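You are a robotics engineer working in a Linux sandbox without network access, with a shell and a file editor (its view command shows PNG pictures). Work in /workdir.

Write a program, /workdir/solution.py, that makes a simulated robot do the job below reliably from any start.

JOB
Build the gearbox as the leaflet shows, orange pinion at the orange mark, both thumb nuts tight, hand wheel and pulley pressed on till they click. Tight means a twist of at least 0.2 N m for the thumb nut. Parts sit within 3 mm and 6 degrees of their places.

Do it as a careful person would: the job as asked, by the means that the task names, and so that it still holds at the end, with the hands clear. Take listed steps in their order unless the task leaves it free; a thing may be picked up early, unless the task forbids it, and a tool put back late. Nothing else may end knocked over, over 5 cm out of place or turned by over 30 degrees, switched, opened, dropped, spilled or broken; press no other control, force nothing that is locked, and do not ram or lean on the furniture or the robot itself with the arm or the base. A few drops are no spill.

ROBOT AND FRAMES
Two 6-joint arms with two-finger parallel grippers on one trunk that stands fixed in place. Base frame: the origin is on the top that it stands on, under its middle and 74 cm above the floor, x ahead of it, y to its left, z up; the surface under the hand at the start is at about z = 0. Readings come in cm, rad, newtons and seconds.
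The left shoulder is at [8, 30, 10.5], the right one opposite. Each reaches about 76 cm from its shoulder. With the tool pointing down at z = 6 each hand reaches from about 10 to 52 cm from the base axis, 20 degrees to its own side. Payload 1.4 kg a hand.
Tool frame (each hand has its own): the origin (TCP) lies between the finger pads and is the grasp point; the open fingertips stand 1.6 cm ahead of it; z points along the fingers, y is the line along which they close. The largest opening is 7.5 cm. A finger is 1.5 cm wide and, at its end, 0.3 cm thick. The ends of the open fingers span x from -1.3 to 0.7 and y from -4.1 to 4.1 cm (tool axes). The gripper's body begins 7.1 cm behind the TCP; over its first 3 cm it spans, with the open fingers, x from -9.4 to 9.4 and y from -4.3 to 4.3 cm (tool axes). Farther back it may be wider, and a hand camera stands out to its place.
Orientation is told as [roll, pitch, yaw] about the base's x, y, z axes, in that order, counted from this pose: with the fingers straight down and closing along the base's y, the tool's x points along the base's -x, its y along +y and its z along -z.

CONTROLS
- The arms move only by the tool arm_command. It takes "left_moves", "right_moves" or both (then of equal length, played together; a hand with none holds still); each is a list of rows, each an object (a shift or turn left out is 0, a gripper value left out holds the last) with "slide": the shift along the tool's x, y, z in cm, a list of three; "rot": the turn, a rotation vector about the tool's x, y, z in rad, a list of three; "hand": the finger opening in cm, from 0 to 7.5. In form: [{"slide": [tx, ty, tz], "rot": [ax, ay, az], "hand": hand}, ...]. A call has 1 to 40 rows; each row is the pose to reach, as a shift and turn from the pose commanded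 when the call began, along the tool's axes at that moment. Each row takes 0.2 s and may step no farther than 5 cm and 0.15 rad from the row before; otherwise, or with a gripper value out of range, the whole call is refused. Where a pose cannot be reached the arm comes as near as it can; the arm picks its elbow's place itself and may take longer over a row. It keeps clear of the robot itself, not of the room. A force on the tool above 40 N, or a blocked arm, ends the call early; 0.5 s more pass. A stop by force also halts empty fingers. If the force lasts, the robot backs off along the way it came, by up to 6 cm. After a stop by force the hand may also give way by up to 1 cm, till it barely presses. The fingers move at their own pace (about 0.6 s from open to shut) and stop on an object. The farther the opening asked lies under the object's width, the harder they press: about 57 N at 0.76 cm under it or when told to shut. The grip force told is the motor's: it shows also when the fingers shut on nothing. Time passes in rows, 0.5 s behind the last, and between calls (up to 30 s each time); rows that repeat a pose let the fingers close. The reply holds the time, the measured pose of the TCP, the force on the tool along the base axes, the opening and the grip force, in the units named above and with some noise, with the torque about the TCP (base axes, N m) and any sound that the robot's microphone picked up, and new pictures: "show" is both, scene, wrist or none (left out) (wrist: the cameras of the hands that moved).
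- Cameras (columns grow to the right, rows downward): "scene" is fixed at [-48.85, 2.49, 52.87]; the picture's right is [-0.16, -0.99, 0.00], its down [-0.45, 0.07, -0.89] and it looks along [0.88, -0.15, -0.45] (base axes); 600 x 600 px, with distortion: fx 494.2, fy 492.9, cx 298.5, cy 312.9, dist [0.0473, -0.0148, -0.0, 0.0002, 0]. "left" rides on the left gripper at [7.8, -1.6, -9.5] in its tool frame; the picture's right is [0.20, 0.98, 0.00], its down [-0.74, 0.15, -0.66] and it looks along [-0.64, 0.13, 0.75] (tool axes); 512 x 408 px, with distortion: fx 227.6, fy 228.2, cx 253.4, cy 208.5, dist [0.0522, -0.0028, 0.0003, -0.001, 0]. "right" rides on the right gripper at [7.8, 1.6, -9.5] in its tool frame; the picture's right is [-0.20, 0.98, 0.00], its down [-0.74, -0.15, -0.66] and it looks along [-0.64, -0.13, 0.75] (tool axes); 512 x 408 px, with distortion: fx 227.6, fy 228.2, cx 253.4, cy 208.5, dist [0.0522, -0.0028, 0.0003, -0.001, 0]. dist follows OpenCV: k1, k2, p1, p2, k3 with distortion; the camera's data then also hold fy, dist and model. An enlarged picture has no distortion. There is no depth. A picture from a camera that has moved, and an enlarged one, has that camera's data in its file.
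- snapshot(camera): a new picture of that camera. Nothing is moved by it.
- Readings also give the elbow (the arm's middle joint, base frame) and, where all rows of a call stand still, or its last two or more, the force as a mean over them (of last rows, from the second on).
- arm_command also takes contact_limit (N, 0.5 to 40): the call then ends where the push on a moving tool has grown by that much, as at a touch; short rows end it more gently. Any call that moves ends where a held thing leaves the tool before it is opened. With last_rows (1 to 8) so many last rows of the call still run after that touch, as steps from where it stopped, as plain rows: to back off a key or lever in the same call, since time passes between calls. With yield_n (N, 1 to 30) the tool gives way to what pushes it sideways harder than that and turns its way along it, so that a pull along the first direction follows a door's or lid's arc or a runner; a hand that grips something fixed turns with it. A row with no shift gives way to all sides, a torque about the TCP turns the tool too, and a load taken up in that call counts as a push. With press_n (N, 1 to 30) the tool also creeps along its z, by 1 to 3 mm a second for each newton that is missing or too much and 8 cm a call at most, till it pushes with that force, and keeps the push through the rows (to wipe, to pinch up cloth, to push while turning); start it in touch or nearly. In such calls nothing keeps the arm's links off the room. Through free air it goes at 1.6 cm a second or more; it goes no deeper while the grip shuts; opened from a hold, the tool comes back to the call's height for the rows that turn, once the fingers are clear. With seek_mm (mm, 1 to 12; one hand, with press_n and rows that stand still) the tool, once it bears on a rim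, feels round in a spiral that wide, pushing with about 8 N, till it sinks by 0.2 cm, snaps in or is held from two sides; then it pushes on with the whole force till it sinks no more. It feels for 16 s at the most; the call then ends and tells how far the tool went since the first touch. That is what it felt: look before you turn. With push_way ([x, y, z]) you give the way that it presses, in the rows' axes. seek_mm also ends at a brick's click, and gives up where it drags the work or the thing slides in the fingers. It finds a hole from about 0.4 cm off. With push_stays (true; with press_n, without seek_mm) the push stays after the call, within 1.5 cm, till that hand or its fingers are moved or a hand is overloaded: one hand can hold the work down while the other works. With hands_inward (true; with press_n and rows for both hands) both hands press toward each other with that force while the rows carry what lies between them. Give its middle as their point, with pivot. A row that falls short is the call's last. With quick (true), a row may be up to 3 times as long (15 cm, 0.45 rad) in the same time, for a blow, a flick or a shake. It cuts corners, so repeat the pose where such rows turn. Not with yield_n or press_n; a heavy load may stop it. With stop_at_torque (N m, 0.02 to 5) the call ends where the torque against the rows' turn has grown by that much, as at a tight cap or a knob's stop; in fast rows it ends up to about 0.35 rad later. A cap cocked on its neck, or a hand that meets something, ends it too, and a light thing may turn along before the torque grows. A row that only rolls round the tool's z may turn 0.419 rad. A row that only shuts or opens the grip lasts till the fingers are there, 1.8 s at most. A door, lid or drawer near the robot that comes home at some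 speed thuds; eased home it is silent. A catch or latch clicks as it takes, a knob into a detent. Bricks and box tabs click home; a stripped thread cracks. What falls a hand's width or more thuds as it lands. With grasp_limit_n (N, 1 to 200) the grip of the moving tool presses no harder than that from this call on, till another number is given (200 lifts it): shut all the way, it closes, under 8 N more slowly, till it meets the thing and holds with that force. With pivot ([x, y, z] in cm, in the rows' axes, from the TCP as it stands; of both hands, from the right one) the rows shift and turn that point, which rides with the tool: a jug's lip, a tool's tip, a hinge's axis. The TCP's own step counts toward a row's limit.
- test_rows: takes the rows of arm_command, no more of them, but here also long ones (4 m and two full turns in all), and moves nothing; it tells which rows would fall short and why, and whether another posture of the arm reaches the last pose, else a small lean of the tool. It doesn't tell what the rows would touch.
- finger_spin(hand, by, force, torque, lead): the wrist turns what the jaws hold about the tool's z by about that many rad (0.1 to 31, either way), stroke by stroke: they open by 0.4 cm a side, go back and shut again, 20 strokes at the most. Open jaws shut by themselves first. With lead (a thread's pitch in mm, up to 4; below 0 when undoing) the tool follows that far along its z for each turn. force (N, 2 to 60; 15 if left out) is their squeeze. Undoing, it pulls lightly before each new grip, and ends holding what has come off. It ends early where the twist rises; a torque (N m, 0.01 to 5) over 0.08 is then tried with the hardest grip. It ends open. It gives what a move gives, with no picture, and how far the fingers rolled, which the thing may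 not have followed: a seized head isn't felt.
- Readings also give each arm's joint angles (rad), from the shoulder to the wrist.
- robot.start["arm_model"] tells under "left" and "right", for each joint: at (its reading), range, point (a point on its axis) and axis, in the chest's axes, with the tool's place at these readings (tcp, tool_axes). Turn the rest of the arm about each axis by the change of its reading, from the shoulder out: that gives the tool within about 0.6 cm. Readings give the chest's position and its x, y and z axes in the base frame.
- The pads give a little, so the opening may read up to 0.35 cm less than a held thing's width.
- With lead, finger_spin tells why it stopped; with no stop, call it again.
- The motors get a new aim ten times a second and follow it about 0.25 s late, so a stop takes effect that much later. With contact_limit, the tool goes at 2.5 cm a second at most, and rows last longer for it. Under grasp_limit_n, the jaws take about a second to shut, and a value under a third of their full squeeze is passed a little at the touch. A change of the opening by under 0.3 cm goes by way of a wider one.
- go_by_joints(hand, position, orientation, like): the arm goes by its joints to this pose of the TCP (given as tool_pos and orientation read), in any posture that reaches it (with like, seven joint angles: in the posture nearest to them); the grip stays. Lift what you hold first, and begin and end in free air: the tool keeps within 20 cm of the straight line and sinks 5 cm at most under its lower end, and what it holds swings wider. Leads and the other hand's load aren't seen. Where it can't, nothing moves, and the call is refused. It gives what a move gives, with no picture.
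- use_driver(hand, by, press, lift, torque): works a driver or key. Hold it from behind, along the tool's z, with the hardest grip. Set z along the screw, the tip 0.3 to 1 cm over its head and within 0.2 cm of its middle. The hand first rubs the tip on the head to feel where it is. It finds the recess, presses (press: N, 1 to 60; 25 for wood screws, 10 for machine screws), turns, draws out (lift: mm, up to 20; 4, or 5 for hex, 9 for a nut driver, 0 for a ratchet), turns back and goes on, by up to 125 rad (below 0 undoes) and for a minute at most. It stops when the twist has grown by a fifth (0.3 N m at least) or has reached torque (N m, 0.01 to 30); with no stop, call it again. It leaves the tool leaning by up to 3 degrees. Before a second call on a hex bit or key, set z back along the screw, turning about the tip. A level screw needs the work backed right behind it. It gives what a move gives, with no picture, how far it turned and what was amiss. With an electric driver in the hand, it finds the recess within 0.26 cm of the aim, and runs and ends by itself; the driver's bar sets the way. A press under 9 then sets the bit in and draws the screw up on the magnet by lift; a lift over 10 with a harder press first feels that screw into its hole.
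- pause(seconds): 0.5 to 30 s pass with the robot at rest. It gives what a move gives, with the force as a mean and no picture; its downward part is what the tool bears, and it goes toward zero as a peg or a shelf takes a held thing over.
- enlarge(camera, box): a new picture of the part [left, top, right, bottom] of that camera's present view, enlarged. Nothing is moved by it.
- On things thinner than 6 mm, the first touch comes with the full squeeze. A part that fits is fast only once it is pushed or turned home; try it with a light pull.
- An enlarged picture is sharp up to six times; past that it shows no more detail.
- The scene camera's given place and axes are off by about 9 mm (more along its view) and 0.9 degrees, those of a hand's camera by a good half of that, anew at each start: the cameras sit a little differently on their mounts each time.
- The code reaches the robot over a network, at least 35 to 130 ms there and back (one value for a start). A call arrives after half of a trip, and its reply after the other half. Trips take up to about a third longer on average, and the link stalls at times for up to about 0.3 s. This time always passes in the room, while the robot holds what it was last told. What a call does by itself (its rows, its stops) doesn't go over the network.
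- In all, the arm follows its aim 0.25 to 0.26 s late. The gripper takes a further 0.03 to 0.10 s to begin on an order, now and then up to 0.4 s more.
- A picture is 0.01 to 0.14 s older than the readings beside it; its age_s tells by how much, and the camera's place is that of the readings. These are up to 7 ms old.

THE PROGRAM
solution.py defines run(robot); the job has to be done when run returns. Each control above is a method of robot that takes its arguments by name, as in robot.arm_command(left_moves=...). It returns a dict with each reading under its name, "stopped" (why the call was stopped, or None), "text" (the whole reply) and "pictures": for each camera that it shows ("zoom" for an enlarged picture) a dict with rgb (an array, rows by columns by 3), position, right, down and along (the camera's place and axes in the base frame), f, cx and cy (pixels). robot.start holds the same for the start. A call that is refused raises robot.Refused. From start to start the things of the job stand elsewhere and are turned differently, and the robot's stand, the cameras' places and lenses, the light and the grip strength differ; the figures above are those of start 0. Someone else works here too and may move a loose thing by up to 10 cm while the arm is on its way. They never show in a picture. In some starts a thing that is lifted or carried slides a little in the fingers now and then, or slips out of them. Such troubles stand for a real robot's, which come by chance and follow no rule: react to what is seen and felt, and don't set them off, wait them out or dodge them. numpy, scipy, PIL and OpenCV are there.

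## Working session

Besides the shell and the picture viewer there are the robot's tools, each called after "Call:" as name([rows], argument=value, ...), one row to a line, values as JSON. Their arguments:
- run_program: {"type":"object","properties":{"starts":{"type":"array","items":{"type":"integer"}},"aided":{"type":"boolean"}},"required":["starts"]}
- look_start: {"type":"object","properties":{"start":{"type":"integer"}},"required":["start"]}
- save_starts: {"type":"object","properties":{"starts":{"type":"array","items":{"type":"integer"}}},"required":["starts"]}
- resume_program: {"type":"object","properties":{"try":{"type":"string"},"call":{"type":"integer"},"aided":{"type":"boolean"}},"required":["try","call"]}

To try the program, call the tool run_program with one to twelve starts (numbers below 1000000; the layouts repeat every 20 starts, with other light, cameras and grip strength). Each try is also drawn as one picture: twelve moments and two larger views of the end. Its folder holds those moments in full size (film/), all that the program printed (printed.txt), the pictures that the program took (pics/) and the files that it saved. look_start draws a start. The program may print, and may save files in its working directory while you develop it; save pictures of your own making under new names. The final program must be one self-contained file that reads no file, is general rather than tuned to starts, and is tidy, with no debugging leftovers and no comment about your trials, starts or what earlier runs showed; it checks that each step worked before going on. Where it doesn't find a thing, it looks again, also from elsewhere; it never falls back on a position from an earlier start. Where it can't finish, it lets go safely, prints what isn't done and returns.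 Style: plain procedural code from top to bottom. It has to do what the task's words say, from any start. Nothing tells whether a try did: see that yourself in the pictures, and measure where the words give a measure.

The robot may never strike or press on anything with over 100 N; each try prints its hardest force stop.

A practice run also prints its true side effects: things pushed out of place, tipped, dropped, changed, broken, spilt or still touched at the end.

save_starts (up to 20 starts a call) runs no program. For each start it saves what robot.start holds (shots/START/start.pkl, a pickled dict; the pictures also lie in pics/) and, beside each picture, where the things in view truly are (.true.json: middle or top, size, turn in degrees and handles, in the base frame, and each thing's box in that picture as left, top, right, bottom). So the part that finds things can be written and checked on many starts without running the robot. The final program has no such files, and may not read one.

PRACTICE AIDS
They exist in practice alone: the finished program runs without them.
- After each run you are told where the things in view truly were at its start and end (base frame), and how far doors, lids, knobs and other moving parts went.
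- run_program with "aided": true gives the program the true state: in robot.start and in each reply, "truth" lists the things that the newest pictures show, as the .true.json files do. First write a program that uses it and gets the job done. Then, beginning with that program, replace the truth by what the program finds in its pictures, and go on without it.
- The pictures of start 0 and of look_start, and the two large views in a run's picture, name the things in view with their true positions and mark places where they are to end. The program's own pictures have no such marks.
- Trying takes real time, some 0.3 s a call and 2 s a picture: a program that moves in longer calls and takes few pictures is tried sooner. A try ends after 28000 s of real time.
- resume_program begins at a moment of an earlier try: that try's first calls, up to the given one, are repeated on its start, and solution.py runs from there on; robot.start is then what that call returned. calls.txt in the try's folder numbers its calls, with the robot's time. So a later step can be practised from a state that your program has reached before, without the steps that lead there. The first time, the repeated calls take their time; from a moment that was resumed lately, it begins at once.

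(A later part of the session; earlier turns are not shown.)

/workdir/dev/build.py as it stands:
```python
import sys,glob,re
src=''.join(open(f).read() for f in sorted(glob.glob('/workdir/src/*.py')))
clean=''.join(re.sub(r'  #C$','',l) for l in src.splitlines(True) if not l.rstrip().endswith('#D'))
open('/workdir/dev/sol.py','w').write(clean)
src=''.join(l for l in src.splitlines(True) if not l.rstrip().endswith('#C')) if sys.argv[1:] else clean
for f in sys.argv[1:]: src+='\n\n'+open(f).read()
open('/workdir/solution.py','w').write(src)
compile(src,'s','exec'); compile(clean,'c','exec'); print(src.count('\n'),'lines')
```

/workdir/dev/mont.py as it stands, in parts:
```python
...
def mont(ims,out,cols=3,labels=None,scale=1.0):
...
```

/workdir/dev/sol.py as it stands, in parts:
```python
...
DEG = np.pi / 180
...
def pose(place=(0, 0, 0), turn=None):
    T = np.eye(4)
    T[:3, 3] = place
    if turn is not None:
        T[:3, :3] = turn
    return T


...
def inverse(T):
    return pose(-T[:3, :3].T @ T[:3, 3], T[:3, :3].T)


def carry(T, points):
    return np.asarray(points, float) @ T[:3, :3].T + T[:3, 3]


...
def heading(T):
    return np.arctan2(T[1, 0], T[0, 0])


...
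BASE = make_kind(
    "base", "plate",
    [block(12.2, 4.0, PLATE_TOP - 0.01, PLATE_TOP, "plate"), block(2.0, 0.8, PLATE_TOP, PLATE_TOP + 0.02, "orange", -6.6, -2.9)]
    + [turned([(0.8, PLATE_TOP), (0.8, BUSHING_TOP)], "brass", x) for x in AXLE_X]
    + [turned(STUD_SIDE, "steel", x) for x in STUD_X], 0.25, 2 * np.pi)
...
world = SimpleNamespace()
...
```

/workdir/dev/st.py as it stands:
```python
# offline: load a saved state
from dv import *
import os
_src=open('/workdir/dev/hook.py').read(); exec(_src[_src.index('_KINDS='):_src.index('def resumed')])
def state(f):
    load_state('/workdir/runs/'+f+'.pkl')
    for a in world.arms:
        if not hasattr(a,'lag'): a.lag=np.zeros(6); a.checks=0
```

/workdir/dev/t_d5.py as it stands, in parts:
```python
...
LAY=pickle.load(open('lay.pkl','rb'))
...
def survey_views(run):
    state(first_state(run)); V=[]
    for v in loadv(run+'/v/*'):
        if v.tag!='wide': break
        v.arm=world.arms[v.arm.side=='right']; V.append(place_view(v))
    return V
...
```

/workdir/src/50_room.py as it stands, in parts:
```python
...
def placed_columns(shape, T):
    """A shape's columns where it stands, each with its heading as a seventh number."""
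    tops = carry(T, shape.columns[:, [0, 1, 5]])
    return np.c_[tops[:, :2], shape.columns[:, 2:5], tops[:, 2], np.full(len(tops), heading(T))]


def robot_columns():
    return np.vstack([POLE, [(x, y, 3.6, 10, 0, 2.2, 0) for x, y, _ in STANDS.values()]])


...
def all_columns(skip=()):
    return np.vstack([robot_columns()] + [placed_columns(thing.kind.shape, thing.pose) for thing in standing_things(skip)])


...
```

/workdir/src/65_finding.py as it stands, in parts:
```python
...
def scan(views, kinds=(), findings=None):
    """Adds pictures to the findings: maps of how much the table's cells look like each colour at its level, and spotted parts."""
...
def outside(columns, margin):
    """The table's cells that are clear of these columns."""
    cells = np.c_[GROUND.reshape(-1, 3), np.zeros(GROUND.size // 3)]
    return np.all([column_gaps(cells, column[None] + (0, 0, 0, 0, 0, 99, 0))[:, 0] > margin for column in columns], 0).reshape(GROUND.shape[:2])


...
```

```bash
cd /workdir; cat src/20_shapes.py src/40_arms.py
```

```text
# --------------------------------------------------------------------------------------- shapes
# A shape is a set of convex pieces. A piece's column is its footprint, a rounded box, with its
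# top: x, y, half length, half width, corner radius, top.

def piece(corners, colour, column=None):
    return SimpleNamespace(corners=np.array(corners, float), colour=colour, column=column)


def turned(levels, colour, x=0.0, y=0.0):
    """A round piece through these pairs of radius and height."""
    turns = np.arange(32) * np.pi / 16
    corners = [(x + 1.002 * r * np.cos(a), y + 1.002 * r * np.sin(a), z) for r, z in levels for a in turns]
    return piece(corners, colour, (x, y, 0, 0, max(levels)[0], levels[-1][1]))


def drum(radius, low, high, colour, x=0.0, y=0.0, chamfer=0.03):
    return turned([(radius - chamfer, low), (radius, low + chamfer), (radius, high - chamfer), (radius - chamfer, high)],
                  colour, x, y)


def toothed(count, low, colour):
    pitch = count / 10
    flank = [(pitch - 0.3, 0.15), (pitch, 0.13), (pitch + 0.2, 0.05)]
    tooth = [(r, side * half, low + z) for r, half in flank for side in (-1, 1) for z in (0.25, 0.75)]
    tooth += [(r, side * 0.02, low + z) for r in (pitch - 0.3, pitch + 0.15) for side in (-1, 1) for z in (0, 1)]
    body = turned([(pitch - 0.25, low), (pitch - 0.25, low + 1)], colour)
    body.column = (0, 0, 0, 0, pitch + 0.2, low + 1)
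    return [body] + [piece(carry(upright(0, 0, 0, 2 * np.pi * k / count), tooth), colour) for k in range(count)]


def block(half_x, half_y, low, high, colour, x=0.0, y=0.0):
    corners = [(x + a * half_x, y + b * half_y, z) for a in (-1, 1) for b in (-1, 1) for z in (low, high)]
    return piece(corners, colour, (x, y, half_x, half_y, 0, high))


def edge_samples(hull, spacing):
    """Rows of point, direction and the normals of the two faces, along a hull's edges."""
    rows, normals = [], hull.equations[:, :3]
    for face, others in enumerate(hull.neighbors):
        for corner, other in enumerate(others):
            if other > face and normals[face] @ normals[other] < 0.99999:
                a, b = hull.points[np.delete(hull.simplices[face], corner)]
                count = max(1, round(length(b - a) / spacing))
                points = a + np.outer((np.arange(count) + 0.5) / count, b - a)
                rows.append(np.c_[points, np.tile(np.r_[(b - a) / length(b - a), normals[face], normals[other]], (count, 1))])
    return np.vstack(rows)


def make_shape(pieces, spacing=0.2):
    hulls = [ConvexHull(p.corners) for p in pieces]
    faces = [np.unique(hull.equations.round(6), axis=0) for hull in hulls]
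    edges = [edge_samples(hull, spacing) for hull in hulls]
    return SimpleNamespace(
        pieces=pieces, colours=np.array([p.colour for p in pieces]), faces=np.vstack(faces),
        first_face=np.cumsum([0] + [len(f) for f in faces[:-1]]), edges=np.vstack(edges),
        owner=np.repeat(np.arange(len(pieces)), [len(e) for e in edges]),
        corners=np.vstack([p.corners for p in pieces]),
        columns=np.array([p.column for p in pieces if p.column is not None]))


def make_kind(name, colour, pieces, spacing=0.2, period=0.0, **facts):
    """A kind of thing. period is the turn about its axis after which it looks the same."""
    shape = make_shape(pieces, spacing)
    hull = shape.corners[ConvexHull(shape.corners).vertices]
    hull = hull[::1 + len(hull) // 40] if len(hull) > 8 else np.vstack([hull, shape.edges[::12, :3]])
    return SimpleNamespace(name=name, colour=colour, shape=shape, period=period, hull=hull,
                           height=shape.columns[:, 5].max(), radius=np.hypot(*shape.corners[:, :2].T).max(), **facts)


PLATE_TOP, BUSHING_TOP, COVER_FOOT, COVER_TOP, AXLE_TOP, STUD_TOP = 1.4, 1.8, 5.45, 5.95, 6.0, 7.4
AXLE_X = (-5.4675, -1.8225, 1.8225, 5.4675)
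STUD_X = (-10.2, 10.2)
RACK_X = (-5.4, -1.8, 1.8, 5.4)
HANDLE_SWEEP = (0, 0, 0, 0, 2.7, 3.2)
STUD_SIDE = [(0.39, PLATE_TOP), (0.39, STUD_TOP - 0.35), (0.27, STUD_TOP)]

# A part is gripped with the finger tips "low" above its foot, where it is "width" wide.
BASE = make_kind(
    "base", "plate",
    [block(12.2, 4.0, PLATE_TOP - 0.01, PLATE_TOP, "plate"), block(2.0, 0.8, PLATE_TOP, PLATE_TOP + 0.02, "orange", -6.6, -2.9)]
    + [turned([(0.8, PLATE_TOP), (0.8, BUSHING_TOP)], "brass", x) for x in AXLE_X]
    + [turned(STUD_SIDE, "steel", x) for x in STUD_X], 0.25, 2 * np.pi)
COVERED_BASE = make_shape(BASE.shape.pieces + [block(11.6, 2.5, COVER_FOOT, COVER_TOP, "teal")], 0.25)
RACK = make_kind("axle rack", "grey", [block(7.2, 2.0, 0, 2.0, "grey")], 0.3, np.pi)
REST = make_kind("cover rest", "wood", [block(0.5, 3.0, 0, 1.6, "wood", x) for x in (-7.9, 7.9)], 0.3, np.pi)
AXLE = make_kind(
    "axle", "steel", [turned([(0.3, 0), (0.4, 0.1), (0.4, 5.5)], "steel"), turned([(0.4, 5.5), (0.3, 5.6)], "bright steel")],
    0.2, low=2.3, width=0.8)
SPACER = make_kind("spacer", "white", [drum(0.8, 0, 1.2, "white", chamfer=0.05)], 0.1, low=0.25, width=1.6)
SLEEVE = make_kind("sleeve", "black", [drum(1.0, 0, 4.05, "black", chamfer=0.05)], 0.15, low=1.4, width=2.0)
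PINION = make_kind(
    "pinion", "orange", toothed(12, 0, "orange")
    + [drum(0.9, 1, 3.55, "orange"), drum(0.7, 3.5, 4.4, "orange"), drum(0.6, 4.3, 5.6, "orange", chamfer=0.12)],
    0.15, np.pi / 6, low=1.7, width=1.8)
DOUBLE_GEAR = make_kind(
    "double gear", "green", toothed(24, 0, "green") + toothed(12, 1.2, "green") + [drum(0.85, 1, 2.4, "green")],
    0.15, np.pi / 12, low=1.25, width=2.75)
OUTPUT_GEAR = make_kind(
    "output gear", "blue", toothed(24, 0, "blue")
    + [drum(0.9, 0.9, 1.15, "blue"), drum(0.7, 1.1, 2.0, "blue"), drum(0.6, 1.9, 3.2, "blue", chamfer=0.12)],
    0.15, np.pi / 12, low=1.3, width=1.4)
COVER = make_kind("cover", "teal", [block(11.6, 2.5, 0, 0.5, "teal")], 0.25, np.pi, low=-0.5, width=5.0)
NUT = make_kind(
    "thumb nut", "brass", [drum(0.8, 0, 0.45, "brass"), drum(1.3, 0.4, 1.4, "brass", chamfer=0.05)], 0.12, low=0.5, width=2.6)
WHEEL = make_kind(
    "hand wheel", "orange", [drum(1.0, 0, 0.45, "orange"), piece(drum(2.7, 0.4, 1.2, "orange").corners, "orange", HANDLE_SWEEP)],
    0.2, low=0.3, width=5.4)
PULLEY = make_kind(
    "pulley", "blue", [turned([(1.9, 0), (1.9, 0.3), (1.45, 0.7)], "blue"), turned([(1.45, 0.7), (1.9, 1.1), (1.9, 1.4)], "blue")],
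    0.2, low=0.2, width=3.8)

# A finger's sections in the tool frame: z, then x and thickness of its near and of its far edge.
FINGER_SECTIONS = ((1.48, 0.62, 0.26, -0.56, 0.26), (-1.24, 0.65, 0.74, -2.64, 1.7),
                   (-5.1, 0.62, 2.4, -4.55, 2.3), (-6.6, 0.62, 2.4, -4.55, 2.3))
WIDEST = 7.5


def finger_pieces(sign, gap=0.0):
    sections = [[(x, sign * (gap / 2 + y), z) for x, thick in (edges[:2], edges[2:]) for y in (0, thick)]
                for z, *edges in FINGER_SECTIONS]
    return [piece(a + b, "finger") for a, b in zip(sections, sections[1:])]


FINGERS = {sign: make_shape(finger_pieces(sign), 1.0) for sign in (-1, 1)}
OPEN_FINGERS = make_shape(finger_pieces(-1, WIDEST)[:2] + finger_pieces(1, WIDEST)[:2], 0.25)
PALM = make_shape([block(5.2, 5.5, -10.0, -5.0, "finger", -4.2)], 2.0)


def hand_shapes(tool, gap):
    return [(FINGERS[sign], tool @ pose((0, sign * gap / 2, 0))) for sign in (-1, 1)] + [(PALM, tool)]


# ----------------------------------------------------------------------------------------- arms
# An arm's errors hold, for its six joints each, the offset, the sag under load and the slack, then
# how its camera sits against the given mount, and how its stand sits on the table. Friction leaves
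# a joint behind its aim, according to the way it went last; its lag is what it did beyond that.

FRICTION = np.array([0.29, 0.3, 0.31, 0.62, 0.56, 0.56]) * DEG
FRICTION_MIDDLE = np.array([0, 0.1, -0.1, 0.1, 0.05, 0]) * DEG
USUAL_ERRORS = np.r_[[0] * 6, 0, 0.04, 0.1, 0.17, 0.25, 0, -0.18, [-0.06] * 5, [0] * 7, -0.7, [0] * 4] * DEG
ERROR_SIZES = np.r_[np.r_[1, 1, 1.2, 4, 3, 3, [0.15] * 6, [0.05] * 6, [0.6] * 3] * DEG, 0.5, 0.5, 1, DEG, DEG, 1e-4, 2, 2, 1]
PICTURE_SIZE = np.array([512, 408])

world = SimpleNamespace()


def read_tool(reply, side):
    roll, pitch, yaw = reply[side + "_orientation"]
    return pose(reply[side + "_tool_pos"], rot((0, 0, yaw)) @ rot((0, pitch, 0)) @ rot((roll, 0, 0)) @ DOWN)


def given_camera(picture):
    left, _, right = np.linalg.svd(np.stack([picture["right"], picture["down"], picture["along"]], 1))
    return pose(picture["position"], left @ right)


def make_arm(side, start):
    tool, picture = read_tool(start, side), start["pictures"][side]
    stand = pose(STANDS[side])
    q = backward(stand, tool)
    return SimpleNamespace(
        side=side, nominal=stand, stand=stand, q=q, aim=q.copy(), home=q.copy(), way=np.zeros(6), lag=np.zeros(6),
        checks=10, errors=USUAL_ERRORS.copy(), gap=start[side + "_finger_gap"], mount=inverse(tool) @ given_camera(picture), table=TABLE_RGB,
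        lens=(picture["f"], np.array([picture["cx"], picture["cy"]]), picture["dist"][0]),
        fingers=None, sightings=[], held=None, grip=None, first_grip=None)


def note_readings(reply):
    world.heard += str(reply.get("heard") or "")
    for arm in world.arms:
        q = backward(arm.nominal, read_tool(reply, arm.side))
        arm.q, arm.gap = arm.q if q is None else q, reply[arm.side + "_finger_gap"]
    return reply


def joint_errors(arm, q, way):
    return arm.errors[:6] + arm.errors[6:12] * weight_torques(q) + arm.errors[12:18] * way


def lead(q, way):
    """How far the aim has to lie ahead of the readings at which the joints are to rest."""
    torques = weight_torques(q) * DEG
    return way * (FRICTION + 0.09 * np.abs(torques)) + FRICTION_MIDDLE - 0.03 * torques


def true_joints(arm):
    return arm.q + joint_errors(arm, arm.q, arm.way)


def tool_at(arm, q, way):
    return forward(arm.stand, q + joint_errors(arm, q, way))


def tool_now(arm):
    return forward(arm.stand, true_joints(arm))


def joints_for(arm, T, margin=0.0):
    """The true joint angles for a tool pose, or None if it is out of reach."""
    joints = backward(arm.stand, T)
    return joints if joints is not None and within_limits(joints - arm.errors[:6], margin) else None


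def camera_in_tool(arm):
    return arm.mount @ from_twist(arm.errors[18:24])


def place_view(view):
    """Sets a picture's tool and camera poses by the arm's present calibration."""
    view.tool = tool_at(view.arm, view.q, view.way)
    view.camera, view.layers = view.tool @ camera_in_tool(view.arm), {}
    return view


def make_view(arm, picture):
    return place_view(SimpleNamespace(
        arm=arm, rgb=picture["rgb"], f=picture["f"], centre=np.array([picture["cx"], picture["cy"]]),
        q=arm.q, way=arm.way, gap=arm.gap, other=arm_balls(other_arm(arm), true_joints(other_arm(arm))),
        blur=2.0 + 0.3 * picture["f"] / arm.lens[0]))


def look(arm, points=None, margin=1.0):
    """A picture from the hand's camera, enlarged round the points with a margin in cm."""
    low, high = np.zeros(2), PICTURE_SIZE
    if points is not None:
        f, centre, bulge = arm.lens
        local = carry(inverse(tool_now(arm) @ camera_in_tool(arm)), points)
        depths = np.maximum(local[:, 2:], 3.0)
        flat = np.clip(local[:, :2] / depths, -1.2, 1.2)
        pixels = centre + f * flat * (1 + bulge * (flat * flat).sum(1, keepdims=True))
        first, last = np.clip([(pixels - f * margin / depths).min(0), (pixels + f * margin / depths).max(0)], 0, PICTURE_SIZE)
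        size = PICTURE_SIZE * np.clip(((last - first) / PICTURE_SIZE).max(), 0.28, 1)
        low = np.clip((first + last - size) / 2, 0, PICTURE_SIZE - size)
        high = low + size
    box = [int(value) for value in (*low, *high)]
    return make_view(arm, world.robot.enlarge(camera=arm.side, box=box)["pictures"]["zoom"])


def send(arm, aims, gap=None, **options):
    """One command through these joint aims."""
    origin, rows = inverse(forward(arm.nominal, arm.aim)), []
    for aim in aims:
        twist = to_twist(origin @ forward(arm.nominal, aim))
        rows.append({"slide": twist[3:].tolist(), "rot": twist[:3].tolist()})
        if gap is not None:
            rows[-1]["hand"] = float(np.clip(gap, 0, WIDEST))
    reply = note_readings(world.robot.arm_command(**{arm.side + "_moves": rows}, **options))
    note_short(arm, aims, reply)  #D
    arm.aim = aims[-1]
    if "out of reach" in reply["text"]:
        reply = {**reply, "stopped": "it cannot go there"}
    if reply["stopped"]:
        arm.aim, arm.way, arm.lag, arm.checks = arm.q, np.zeros(6), np.zeros(6), 0
    return reply


def follow(arm, path, gap=None, rest=1, touching=False, **options):
    """Moves through true joint angles, each aim set ahead by the friction."""
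    start, way, aims, ways = true_joints(arm), arm.way, [], []
    joints = start
    world.before = (arm.q, arm.way, arm.aim)  #D
    for goal in list(path) + [path[-1]] * rest:
        moving = ((goal - joints) * way > 0) | (np.abs(goal - joints) > 0.12 * DEG)
        way, joints = np.where(moving, np.sign(goal - joints), way), np.where(moving, goal, joints)
        q, lag = joints - joint_errors(arm, joints - arm.errors[:6], way), 0.8 * arm.lag * np.exp(-np.abs(joints - start) / DEG)
        last, aim = aims[-1] if aims else arm.aim, q + lead(q, way) + lag
        step = to_twist(inverse(forward(arm.nominal, last)) @ forward(arm.nominal, aim))
        count = 1 + int(max(length(step[:3]) / 0.14, length(step[3:]) / 4.6))
        aims += list(np.linspace(last, aim, count + 1)[1:])
        ways += [way] * count
    for rows in np.array_split(np.arange(len(aims)), 1 + len(aims) // 28):
        arm.way, arm.lag = ways[rows[-1]], lag
        reply = send(arm, [aims[row] for row in rows], gap, **options)
        if reply["stopped"]:
            return reply
    note_follow(arm, way, touching)  #D
    if not touching:
        arm.checks += 1
        lag = arm.aim - arm.q - lead(arm.q, way)
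        arm.aim, arm.lag = arm.aim - lag / arm.checks, np.clip(lag - lag / arm.checks, -DEG, DEG)
    return reply


def between(A, B, share):
    return pose(A[:3, 3] + share * (B[:3, 3] - A[:3, 3]), rot(share * rotvec(B[:3, :3] @ A[:3, :3].T)) @ A[:3, :3])


def unstopped(reply):
    if reply["stopped"]:
        raise Trouble("the hand was stopped: " + str(reply["stopped"]))
    return reply


def slide_to(arm, T, pace=1.5, **options):
    """Moves the tool straight to a pose, by so many cm a row."""
    start = tool_now(arm)
    twist = to_twist(inverse(start) @ T)
    count = int(np.ceil(max(length(twist[3:]) / pace, length(twist[:3]) / 0.08, 1)))
    path = [joints_for(arm, between(start, T, (row + 1) / count), -0.03) for row in range(count)]
    if any(joints is None for joints in path):
        raise Trouble("a pose is out of reach")
    return unstopped(follow(arm, path, **options))


def settle(arm, T, gap=None):
    """Takes up a pose close by, with every joint arriving the way that it will go on downward."""
    goal, lower = joints_for(arm, T, -0.03), joints_for(arm, shifted(T, (0, 0, -1)), -0.1)
    if goal is None or lower is None:
        raise Trouble("a pose is out of reach")
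    way = np.where(np.abs(lower - goal) > 0.1 * DEG, np.sign(lower - goal), 1)
    run_up = way * np.maximum(0.45 * DEG, 0.4 * np.abs(lower - goal))
    unstopped(follow(arm, [goal - share * run_up for share in (1, 1, 0.5, 0.15, 0)], gap))


def relax(arm):
    """Takes the pressure off what the hand touches."""
    arm.way, arm.lag = np.zeros(6), np.zeros(6)
    send(arm, [arm.q + lead(arm.q, arm.way)])


def set_fingers(arm, gap, **options):
    return send(arm, [arm.aim] * 2, gap, **options)
```

```bash
cd /workdir; cat src/50_room.py; cat dev/t_d5.py | head -60; ls runs | tail -40 | tr '\n' ' '; df -h /workdir | tail -1
```

```text
# ----------------------------------------------------------------------------- keeping clear
# The arms are covered with balls (x, y, z, radius). What stands on the table is a set of columns,
# the leaflets and the wall are boards.

def finger_balls():
    balls = []
    for z in np.r_[np.arange(1.6, -1.5, -0.4), np.arange(-1.6, -4.7, -0.75)]:
        thick = np.interp(-z, (-1.6, 0, 1.5, 4.6), (0.3, 0.8, 1.6, 2.6))
        far = np.interp(-z, (-1.6, 1.2, 4.6), (-0.6, -2.7, -5.0))
        for x in np.linspace(far, 0.7, int(np.ceil((0.7 - far) / 0.55)) + 1):
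            balls += [(x, y, z, 0) for y in np.linspace(0, thick, 2 + int(thick / 1.2))]
    return np.array(balls)


FINGER_BALLS = finger_balls()
BODY_BALLS = np.array([(x, y, -5.5, 0.8) for x in np.linspace(-8.7, 0.5, 9) for y in np.linspace(-5.2, 5.2, 9)]
                      + [(-4.4, 0, -10.5, 5.0), (-4.4, 0, -16, 4.0), (3, 0, -11.5, 2.8)])
LINK_BALLS = ((0, (0, 0, 8), 6.0), (1, (2, 0, 15), 5.0), (1, (2, 0, 22), 5.0), (1, (2, 0, 30), 5.0), (1, (2, 0, 37), 5.5),
              (2, (8, 0, 42), 5.0), (2, (14, 0, 43), 4.5), (2, (20, 0, 43), 4.5), (3, (26.5, 0, 43), 4.5),
              (3, (31.5, 0, 41), 4.0), (3, (31.5, 0, 36), 4.0))
UPPER_ARM_BALLS = np.array([(2, 0, z, 4.2) for z in np.arange(10.5, 38, 2.5)])
POLE = np.array([(0, 0, 0, 0, radius, top, 0) for radius, top in ((5.0, 3.5), (4.0, 9), (2.0, 13))])
MAST_BALLS = np.array([(-0.38 * (z - 10), 0, z, 2.3) for z in np.arange(10, 60, 2.5)])


def hand_balls(arm, gap, load=True):
    """The balls of the hand and of what it holds, in the tool frame."""
    finger = FINGER_BALLS + (0, gap / 2, 0, 0)
    balls = [finger, finger * (1, -1, 1, 1), BODY_BALLS, [(8.3, arm.mount[1, 3], -11, 2.2)]]
    if load and arm.held:
        points = carry(arm.grip, arm.held.kind.hull)
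        balls.append(np.c_[points, np.zeros(len(points))])
    return np.vstack(balls)


def moved_balls(T, balls):
    return np.c_[carry(T, balls[:, :3]), balls[:, 3]]


def link_balls(arm, joints):
    links = link_poses(arm.stand, joints)
    return np.array([(*carry(links[link], middle), radius) for link, middle, radius in LINK_BALLS])


def placed_columns(shape, T):
    """A shape's columns where it stands, each with its heading as a seventh number."""
    tops = carry(T, shape.columns[:, [0, 1, 5]])
    return np.c_[tops[:, :2], shape.columns[:, 2:5], tops[:, 2], np.full(len(tops), heading(T))]


def robot_columns():
    return np.vstack([POLE, [(x, y, 3.6, 10, 0, 2.2, 0) for x, y, _ in STANDS.values()]])


def standing_things(skip=()):
    return [thing for thing in world.things if thing.state not in ("held", "lost") and not any(thing is other for other in skip)]


def all_columns(skip=()):
    return np.vstack([robot_columns()] + [placed_columns(thing.kind.shape, thing.pose) for thing in standing_things(skip)])


def column_gaps(balls, columns):
    away = balls[:, None, :2] - columns[:, :2]
    cos, sin = np.cos(columns[:, 6]), np.sin(columns[:, 6])
    along = np.maximum(np.abs(away[..., 0] * cos + away[..., 1] * sin) - columns[:, 2], 0)
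    across = np.maximum(np.abs(away[..., 1] * cos - away[..., 0] * sin) - columns[:, 3], 0)
    flat, up = np.hypot(along, across) - columns[:, 4] - 1e-3, balls[:, 2:3] - columns[:, 5]
    return np.where((flat > 0) & (up > 0), np.hypot(flat, up), np.where(flat > -2e-3, np.maximum(flat, up), up)) - balls[:, 3:]


def board_gap(balls):
    least = 99.0
    for board in world.boards:
        local = carry(inverse(board.pose), balls[:, :3])
        front = (-local[:, 1] + local[:, 2] * np.tan(board.lean)) * np.cos(board.lean)
        outside = np.c_[np.abs(local[:, 0]) - board.half, np.maximum(front, local[:, 1] - 20), local[:, 2] - board.height]
        gaps = np.linalg.norm(np.maximum(outside, 0), axis=1) + np.minimum(outside.max(1), 0)
        least = min(least, (gaps - balls[:, 3]).min())
    return least


def body_gap(arm, joints, hand):
    """The least gap that the robot reckons between a hand and its pole, its arms' feet and the hand's own upper arm."""
    links = link_poses(arm.nominal, joints - arm.errors[:6])
    balls = moved_balls(links[-1] @ TOOL_AT_ZERO, hand)
    feet = [(x, y, 0, 0, 4.0, 12, 0) if side == arm.side else (x, y, 0, 0, 9.0, 20, 0) for side, (x, y, _) in STANDS.items()]
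    above = np.vstack([MAST_BALLS, moved_balls(links[1], UPPER_ARM_BALLS)])
    return min(column_gaps(balls, np.vstack([POLE, feet])).min(), gap_between(balls, above))


def room_at(arm, joints, hand, columns):
    """The least gap between the arm and the room in this posture, and the hand's lowest point."""
    balls = moved_balls(forward(arm.stand, joints), hand)
    middle, low = balls[:, :2].mean(0), (balls[:, 2] - balls[:, 3]).min()
    reach = np.hypot(columns[:, 2], columns[:, 3]) + columns[:, 4] + 22
    near = columns[(np.linalg.norm(columns[:, :2] - middle, axis=1) < reach) & (columns[:, 5] > low - 3)]
    few, links = (np.arange(len(hand)) % 5 == 0) | (hand[:, 3] > 1), link_balls(arm, joints)[1:]
    gaps = [board_gap(np.vstack([balls[few], links])) - 0.6, gap_between(links, MAST_BALLS) - 2,
            np.interp(body_gap(arm, joints, hand[few]), (-9, 0, 2, 3), (-9, 0, 1, 3))]
    if len(near):
        gaps.append(column_gaps(balls[balls[:, 2] - balls[:, 3] < near[:, 5].max() + 3], near).min(initial=3.0))
    return min(gaps), low


def arm_balls(arm, joints):
    hand = np.array([(0, 0, -1, 4.5), (-4, 0, -6, 6.5), (-4.4, 0, -13, 5), (7, 0, -11, 4)])
    return np.vstack([link_balls(arm, joints), moved_balls(forward(arm.stand, joints), hand)])


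def gap_between(first, second):
    return (np.linalg.norm(first[:, None, :3] - second[:, :3], axis=2) - first[:, 3:] - second[:, 3]).min()


def other_arm(arm):
    return world.arms[arm is world.arms[0]]


# ----------------------------------------------------------------------------------- travelling

JOINT_LEVERS = np.array([35, 35, 30, 25, 20, 12])


def raised(arm, T, height):
    """The joints that put the tool above its pose at a height, leaning as far as that needs."""
    wrist = carry(T, WRIST_IN_TOOL) - arm.stand[:3, 3]
    outward = np.array([wrist[0], wrist[1], 0]) / length(wrist[:2])
    for lean in np.arange(0, 61, 6) * DEG:
        turn = rot(np.cross(outward, (0, 0, lean))) @ T[:3, :3]
        joints = joints_for(arm, pose((*T[:2, 3], max(height, T[2, 3])), turn), 0.02)
        if joints is not None:
            return joints
    return None


def tucked(arm, swing, elbow=18, shoulder=-21, spin=0):
    """The joints of an arm with its hand held high, swung to a bearing. The other angles are in degrees."""
    return np.r_[swing, np.array([shoulder, elbow, -10, 0, spin]) * DEG] + arm.errors[:6]


def paced(arm, corners):
    """Rows along straight legs in joint space, starting and ending gently."""
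    marks = [0.0]
    for a, b in zip(corners, corners[1:]):
        poses = [forward(arm.stand, a + share * (b - a)) for share in np.linspace(0, 1, 5)]
        steps = np.array([to_twist(inverse(A) @ B) for A, B in zip(poses, poses[1:])]) * 4
        marks.append(marks[-1] + 1e-3 + max(np.linalg.norm(steps[:, 3:], axis=1).max() / 3.2,
                                            np.linalg.norm(steps[:, :3], axis=1).max() / 0.1, np.abs(b - a).max() / 0.13))
    speeds = np.r_[0.35, 0.7, np.ones(max(0, int(np.ceil(marks[-1] - 2.1)))), 0.7, 0.35]
    along = np.cumsum(speeds) / speeds.sum() * marks[-1]
    return np.array([np.interp(along, marks, column) for column in np.array(corners).T]).T


def line_between(a, b):
    return np.linspace(a, b, 2 + int(length((b - a) * JOINT_LEVERS) / 1.5))[1:]


def grow(tree, target, clear):
    """Lengthens the branch that ends nearest to a posture as far toward it as is clear."""
    branch = tree[np.linalg.norm((np.array([branch[-1] for branch in tree]) - target) * JOINT_LEVERS, axis=1).argmin()]
    steps = list(takewhile(clear, line_between(branch[-1], target)))
    tree += [branch + [joints] for joints in steps[::-4]]
    return branch + steps[-1:]


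def explore(arm, ends, lifted, clear):
    """The corners of a clear way between two postures, from random trees that grow out of both, or None."""
    trees, swings = [[[joints]] for joints in ends], [joints[0] for joints in ends]
    for tree, joints in zip(trees, lifted):
        grow(tree, joints, clear)
    for count in range(1200):
        shoulder, elbow, pitch, roll = world.dice.triangular((-0.9, -0.7, -0.8, -0.4), (-0.6, 0.4, 0, 0), (0.8, 0.9, 0.4, 0.4))
        swing, spin = world.dice.uniform((min(swings) - 0.3, -1.9), (max(swings) + 0.3, 1.9))
        target = np.array([swing, shoulder, elbow, pitch - shoulder - elbow, roll, spin])
        if within_limits(target - arm.errors[:6], 0.03):
            own = grow(trees[count % 2], target, clear)
            other = grow(trees[1 - count % 2], own[-1], clear)
            if np.allclose(own[-1], other[-1]):
                corners = (own + other[-2::-1])[::-1 if count % 2 else 1]
                for k in range(len(corners) - 2, 0, -1):
                    if all(map(clear, line_between(corners[k - 1], corners[k + 1]))):
                        del corners[k]
                return corners
    return None


def route(arm, goal, gap):
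    """The rows of a way to the goal that keeps clear, or None."""
    start, hand, columns = true_joints(arm), hand_balls(arm, max(gap, arm.gap)), all_columns()
    other = arm_balls(other_arm(arm), true_joints(other_arm(arm)))
    ends = [forward(arm.stand, joints) for joints in (start, goal)]
    rooms = [room_at(arm, joints, hand, columns) for joints in (start, goal)]
    apart = min(5.0, gap_between(arm_balls(arm, start), other), max(-1.0, gap_between(arm_balls(arm, goal), other))) - 0.5

    def clear(joints):
        room, low = room_at(arm, joints, hand, columns)
        distances = [length((forward(arm.stand, joints) - T)[:2, 3]) for T in ends]
        wanted = min(1.2, *(room_there - 0.3 + 0.25 * d for (room_there, _), d in zip(rooms, distances)))
        floor = min(7.5, *(low_there - 0.5 + 0.6 * max(0, d - 3) for (_, low_there), d in zip(rooms, distances)))
        return room >= wanted and low >= floor and gap_between(arm_balls(arm, joints), other) >= apart

    inner = [tucked(arm, joints[0]) for joints in (start, goal)]
    lifts = [[raised(arm, T, height) for T in ends] for height in (13, 17, 10.5)]
    lifts = [[own if lifted is None else lifted for own, lifted in zip((start, goal), pair)] for pair in lifts]
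    for vias in [[]] + [[up, *middle, down] for up, down in lifts for middle in ([], inner[:1], inner[1:], inner)]:
        path = paced(arm, [start, *vias, goal])
        if all(clear(joints) for first in range(3) for joints in path[first::3]):
            return path
    corners = explore(arm, (start, goal), lifts[0], clear)
    dlog("  explored", corners and np.array(corners) / DEG)  #D
    return corners and paced(arm, corners)


def make_way(arm, goal):
    """Draws the other arm in and swings it aside, if it is near this arm's goal."""
    other, here = other_arm(arm), true_joints(arm)
    needed = np.vstack([arm_balls(arm, here + share * (goal - here)) for share in (0.25, 0.5, 0.75, 1)])
    if gap_between(needed, arm_balls(other, true_joints(other))[2:]) > 8:
        return
    hand, columns, choices = hand_balls(other, other.gap), all_columns(), []
    for joints in [tucked(other, swing, *bend) for swing in np.arange(-105, 106, 15) * DEG for bend in ((18, -21), (-8, 6))]:
        if room_at(other, joints, hand, columns)[0] > 1.2:
            spare = min(14.0, gap_between(needed, arm_balls(other, joints)[2:]))
            choices.append((2 * length(joints - tucked(other, other.home[0])) - spare, joints))
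    for _, joints in sorted(choices, key=lambda choice: choice[0]):
        path = route(other, joints, other.gap)
        if path is not None:
            follow(other, path)
            return


def travel(arm, goal, gap=None):
    """Moves through free air to true joint angles."""
    if goal is None:
        raise Trouble("a pose is out of reach")
    make_way(arm, goal)
    path = route(arm, goal, arm.gap if gap is None else gap)
    if path is None:
        raise Trouble("there is no clear way")
    unstopped(follow(arm, path, gap))
    if np.abs(true_joints(arm) - goal).max() > 6 * DEG:
        dlog("  off", (true_joints(arm) - goal) / DEG, goal / DEG)  #D
        raise Trouble("the arm did not arrive")


def viewpoints(arm, point, distances, yaws=(0, -35, 35, -70, 70), rolls=(0,), lowest=8.5):
    """Clear postures that have the point in the camera's view, above the fingers."""
    bearing = np.arctan2(*(point - arm.stand[:3, 3])[1::-1])
    mount, hand, columns = camera_in_tool(arm), hand_balls(arm, WIDEST), all_columns()
    for distance in distances:
        sight = carry(mount, distance * np.array([0, -0.35, 0.94]))
        for lean in (0, 12, 24, 36, 48):
            for yaw in yaws:
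                for roll in rolls:
                    turn = tool_turn(bearing + yaw * DEG, lean * DEG, roll * DEG)
                    joints = joints_for(arm, pose(point - turn @ sight, turn), 0.06)
                    if joints is not None:
                        room, low = room_at(arm, joints, hand, columns)
                        if room > 2 and low > lowest:
                            yield joints
from st import *
import os,re
LAY=pickle.load(open('lay.pkl','rb'))
NAMES={'short spacer':SPACER,'pillar sleeve':SLEEVE}
def first_state(run): return run+'/state%d'%min(int(re.search(r'state(\d+)',f).group(1)) for f in glob.glob('../runs/'+run+'/state*.pkl'))
def survey_views(run):
    state(first_state(run)); V=[]
    for v in loadv(run+'/v/*'):
        if v.tag!='wide': break
        v.arm=world.arms[v.arm.side=='right']; V.append(place_view(v))
    return V
if __name__=='__main__':
  print(sorted({v['name'] for L in LAY.values() for v in L.values()}))
  ims=[];lab=[]
  for run in ['022_start%d'%s for s in range(63,71)]:
    V=survey_views(run); W=np.zeros(GROUND.shape[:2],np.float32)
    for view in V:
        local = cv2.transform(GROUND, (inverse(view.camera))[:3])
        pixels = np.float32(view.f * local[..., :2] / np.maximum(local[..., 2:], 0.5) + view.centre)
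        W+=cv2.remap(unhidden(view), pixels, None, cv2.INTER_NEAREST) * 1e3 / np.einsum("ijk,ijk->ij", local, local); view.layers={}
    im=cv2.applyColorMap(np.uint8(np.clip(W/4,0,1)*255),cv2.COLORMAP_VIRIDIS)
    for L in LAY.values():
        for v in L.values():
            if any(w in v['name'] for w in('spacer','sleeve','gear','nut','pinion','wheel','pulley')) and 'box' not in v['name']:
                x,y=v['centre'][:2]; cv2.circle(im,(int((y+85)/CELL),int((x+30)/CELL)),1,(0,0,255),-1)
    ims.append(im[::-1,::-1]); lab.append(run[-2:])
  mont(ims,'/tmp/a.png',4,lab,1)
015_start8 016_start8 017_start8 018_start40 018_start41 018_start42 018_start43 018_start44 018_start45 018_start46 018_start50 018_start53 018_start55 018_start56 018_start59 019_start60 019_start61 019_start62 020_start60 021_start60 022_start63 022_start64 022_start65 022_start66 022_start67 022_start68 022_start69 022_start70 023_start68 024_start68 025_start4 026_start4 027_start71 027_start72 027_start73 027_start74 027_start75 027_start77 027_start78 027_start79 /dev/vda        252G  3.9G   78G   5% /
```

```bash
cd /workdir; python3 dev/build.py dev/hook.py; cd dev; cat > t_f1.py <<'E'
from t_d5 import *
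import sys
print([ (k,v['name']) for k,v in LAY[17].items()][:60] if 17 in LAY else list(LAY)[:5])
V=survey_views('027_start77'); F=scan(V)
m=F.maps
ims=[]
for name in ('table','paper'):
    im=cv2.applyColorMap(np.uint8(np.clip(m[name],0,1)*255),cv2.COLORMAP_VIRIDIS)
    im[~outside(all_columns(),1.0)]//=2
    ims.append(im[::-1,::-1])
mont(ims,'/tmp/a.png',2,['table','paper'],2)
E
python3 t_f1.py; grep -n leaflets ../runs/027_start7*/dlog.txt | cut -c1-230
```

```text
2177 lines
[(('gearbox base', 25, -7), 'gearbox base'), (('steel axle', 43, 16), 'steel axle'), (('steel axle', 43, 13), 'steel axle'), (('steel axle', 43, 9), 'steel axle'), (('short spacer', 35, 10), 'short spacer'), (('short spacer', 40, -7), 'short spacer'), (('short spacer', 49, 8), 'short spacer'), (('short spacer', 48, 23), 'short spacer'), (('pillar sleeve', 21, 7), 'pillar sleeve'), (('pillar sleeve', 49, 31), 'pillar sleeve'), (('input pinion', 28, -29), 'input pinion'), (('double gear', 35, -28), 'double gear'), (('double gear', 33, -35), 'double gear'), (('output gear', 19, -28), 'output gear'), (('acrylic cover', 48, -10), 'acrylic cover'), (('thumb nut', 50, -30), 'thumb nut'), (('steel axle', 43, 6), 'steel axle')]
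../runs/027_start71/dlog.txt:1:[14 18s] leaflets [(2.41, array([28.36, 13.93]), -100), (2.16, array([78.64, 14.74]), 100), (2.03, array([ 60.14, -60.61]), -118)]
../runs/027_start71/dlog.txt:4:[30 40s] leaflets [(2.68, array([50.07, 12.75]), -93), (2.34, array([ 52.41, -59.87]), -100), (2.27, array([-1.,  2.]), 90)]
../runs/027_start71/dlog.txt:23:[65 106s] leaflets [(2.61, array([50.5, 12.5]), -90), (2.42, array([ 53.32, -60.23]), -98), (2.19, array([  7.05, -14.33]), 112)]
../runs/027_start72/dlog.txt:1:[14 17s] leaflets [(1.94, array([56.83,  7.78]), -113), (1.8, array([42.96, 57.36]), 58), (1.61, array([ 59.07, -43.34]), 172)]
../runs/027_start72/dlog.txt:4:[30 38s] leaflets [(2.83, array([42.4 , -4.24]), -45), (2.09, array([ 75.28, -42.07]), -45), (1.98, array([-8.56,  1.12]), -150)]
../runs/027_start72/dlog.txt:23:[66 108s] leaflets [(2.74, array([42.4 , -4.24]), -45), (2.33, array([ 28.61, -64.7 ]), 135), (2.28, array([ 76.56, -41.82]), -52)]
../runs/027_start73/dlog.txt:1:[14 19s] leaflets [(2.33, array([ 54.54, -11.97]), -95), (1.97, array([53.79, 43.52]), 5), (1.79, array([11.64, 15.2 ]), -45)]
../runs/027_start73/dlog.txt:4:[30 42s] leaflets [(3.0, array([ 53.5, -15. ]), -90), (2.33, array([56.59, 43.01]), 7), (2.29, array([-1. ,  2.5]), 90)]
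../runs/027_start73/dlog.txt:23:[66 106s] leaflets [(2.98, array([ 53.5, -15. ]), -90), (2.39, array([69.41, 44.08]), 10), (2.33, array([ 0.92, -5.27]), 85)]
../runs/027_start74/dlog.txt:1:[14 19s] leaflets [(2.7, array([51.34, -2.48]), -98), (2.1, array([53.68, 49.62]), -3), (2.1, array([ 50.24, -60.12]), -107)]
../runs/027_start74/dlog.txt:4:[30 41s] leaflets [(3.02, array([54., -3.]), -90), (2.42, array([55.35, 52.43]), 7), (2.31, array([-1., -5.]), 90)]
../runs/027_start74/dlog.txt:28:[66 121s] leaflets [(2.92, array([53.5, -3. ]), -90), (2.46, array([56.34, 52.56]), 7), (2.41, array([-1. , -1.5]), 90)]
../runs/027_start75/dlog.txt:1:[14 19s] leaflets [(2.24, array([52.69, -3.67]), -98), (1.88, array([62.09, 45.68]), -102), (1.8, array([ 77.31, -47.21]), -105)]
../runs/027_start75/dlog.txt:4:[30 41s] leaflets [(2.93, array([ 53.5, -10.5]), -90), (2.5, array([55.37, 42.66]), 5), (2.25, array([-0.5,  1.5]), 90)]
../runs/027_start75/dlog.txt:23:[63 105s] leaflets [(2.86, array([ 53.5, -10. ]), -90), (2.55, array([59.63, 42.91]), 7), (2.38, array([-1., -8.]), 90)]
../runs/027_start77/dlog.txt:1:[14 19s] leaflets [(2.44, array([ 51.18, -10.17]), -95), (2.22, array([59.63, 42.91]), 7), (1.83, array([ 48.47, -60.18]), -105)]
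../runs/027_start77/dlog.txt:4:[30 42s] leaflets [(2.62, array([ 53.5, -13.5]), -90), (2.37, array([55.6 , 42.88]), 7), (2.29, array([-1. ,  5.5]), 90)]
../runs/027_start77/dlog.txt:23:[64 114s] leaflets [(2.47, array([ 47.59, -25.37]), -70), (2.42, array([-1.5,  1. ]), 90), (2.41, array([55.1 , 42.82]), 7)]
../runs/027_start78/dlog.txt:1:[14 18s] leaflets [(2.45, array([54.5,  1.5]), -90), (2.09, array([53.91, 53.57]), 5), (1.9, array([ 58.74, -59.68]), -115)]
../runs/027_start78/dlog.txt:4:[30 40s] leaflets [(3.01, array([52.5, -1. ]), -90), (2.37, array([53.55, 52.03]), 5), (2.27, array([-1.5,  4. ]), 90)]
../runs/027_start78/dlog.txt:29:[65 113s] leaflets [(2.87, array([52.5, -1. ]), -90), (2.39, array([54.92, 51.87]), 7), (2.37, array([-1.5,  0. ]), 90)]
../runs/027_start79/dlog.txt:1:[18 25s] leaflets [(2.78, array([43.9 , 25.52]), -88), (2.38, array([ 47. , -46.5]), -90), (2.04, array([33. , 75.5]), 0)]
../runs/027_start79/dlog.txt:4:[38 52s] leaflets [(2.82, array([ 47.89, -48.72]), -93), (2.73, array([49.41, 25.26]), -88), (2.21, array([38. , 80.5]), 0)]
../runs/027_start79/dlog.txt:23:[64 104s] leaflets [(2.84, array([ 48.43, -47.74]), -93), (2.61, array([49.41, 25.26]), -88), (2.39, array([20.5, 80.5]), 0)]
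```

View /tmp/a.png

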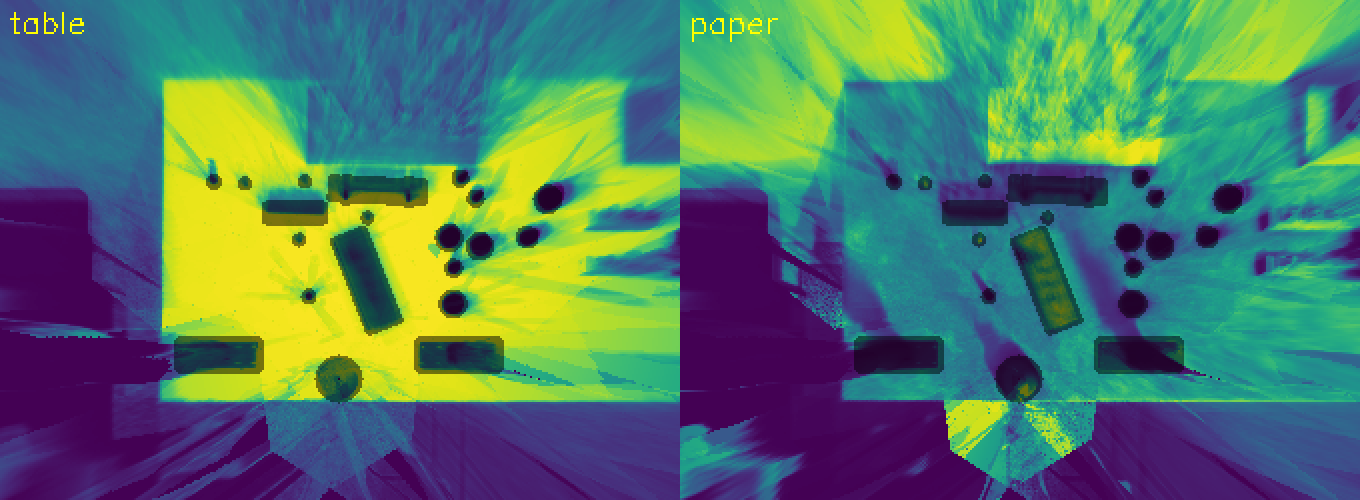

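```bash
cd /workdir/dev; cat > t_f2.py <<'E'
from t_d5 import *
out={}
for run in ['022_start%d'%s for s in range(63,71)]+['027_start%d'%s for s in (71,72,73,74,75,77,78,79)]+['025_start4','019_start60','019_start61','019_start62']:
    try:
        V=survey_views(run)
    except Exception as e:
        print(run,e); continue
    F=scan(V[:len(V)-0]); 
    cols=all_columns(); rc=robot_columns(); bc=np.vstack([rc,placed_columns(BASE.shape,world.base.pose)])
    out[run]=dict(maps=F.maps,w=F.weights['table'],cols=cols,bc=bc,boards=[b.pose for b in world.boards[:-1]],base=world.base.pose,n=len(V))
    print(run,len(V),[(np.round(b.pose[:2,3],1),round(heading(b.pose)/DEG),np.round(carry(inverse(b.pose),world.base.pose[:3,3])[:2],0)) for b in world.boards[:-1]])
pickle.dump(out,open('/tmp/maps.pkl','wb'))
E
python3 t_f2.py
```

```text
022_start63 28 [(array([47.2, -2. ]), -50, array([  0., -22.]))]
022_start64 28 [(array([ 53., -13.]), -90, array([ -5., -32.]))]
022_start65 28 [(array([48. , -0.7]), -48, array([ -1., -24.]))]
022_start66 26 [(array([53.5,  7. ]), -90, array([ -2., -25.])), (array([ 53.4, -60. ]), -100, array([-64., -36.]))]
022_start67 28 [(array([53.5,  7.5]), -90, array([  2., -21.])), (array([ 53.9, -60.1]), -100, array([-61., -33.]))]
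022_start68 28 [(array([54., -1.]), -90, array([ -9., -28.]))]
022_start69 28 [(array([51.5, 12.2]), -93, array([  5., -21.])), (array([ 53.4, -60. ]), -100, array([-63., -34.]))]
022_start70 27 [(array([46. ,  0.8]), -48, array([ -1., -25.])), (array([ 65.4, -23. ]), -45, array([-33., -22.]))]
027_start71 30 [(array([50.5, 12.5]), -90, array([  6., -20.])), (array([ 53.3, -60.2]), -98, array([-64., -31.]))]
027_start72 40 [(array([42.4, -4.2]), -45, array([  4., -25.])), (array([ 76.6, -41.8]), -52, array([-44., -28.]))]
027_start73 30 [(array([ 53.5, -15. ]), -90, array([  4., -34.]))]
027_start74 30 [(array([53.5, -3. ]), -90, array([  1., -30.]))]
027_start75 37 [(array([ 53.5, -10. ]), -90, array([  1., -20.]))]
027_start77 30 [(array([ 47.6, -25.4]), -70, array([-25., -15.]))]
027_start78 31 [(array([52.5, -1. ]), -90, array([  2., -30.]))]
027_start79 31 [(array([ 48.4, -47.7]), -93, array([-87., -24.])), (array([49.4, 25.3]), -88, array([-16., -21.]))]
025_start4 min() iterable argument is empty
019_start60 27 [(array([44.2,  1.1]), -45, array([  9., -28.]))]
019_start61 28 [(array([54.,  7.]), -90, array([  4., -33.])), (array([ 53.9, -60.1]), -100, array([-56., -43.]))]
019_start62 28 [(array([50.5, -3.2]), -45, array([ -0., -28.]))]
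```

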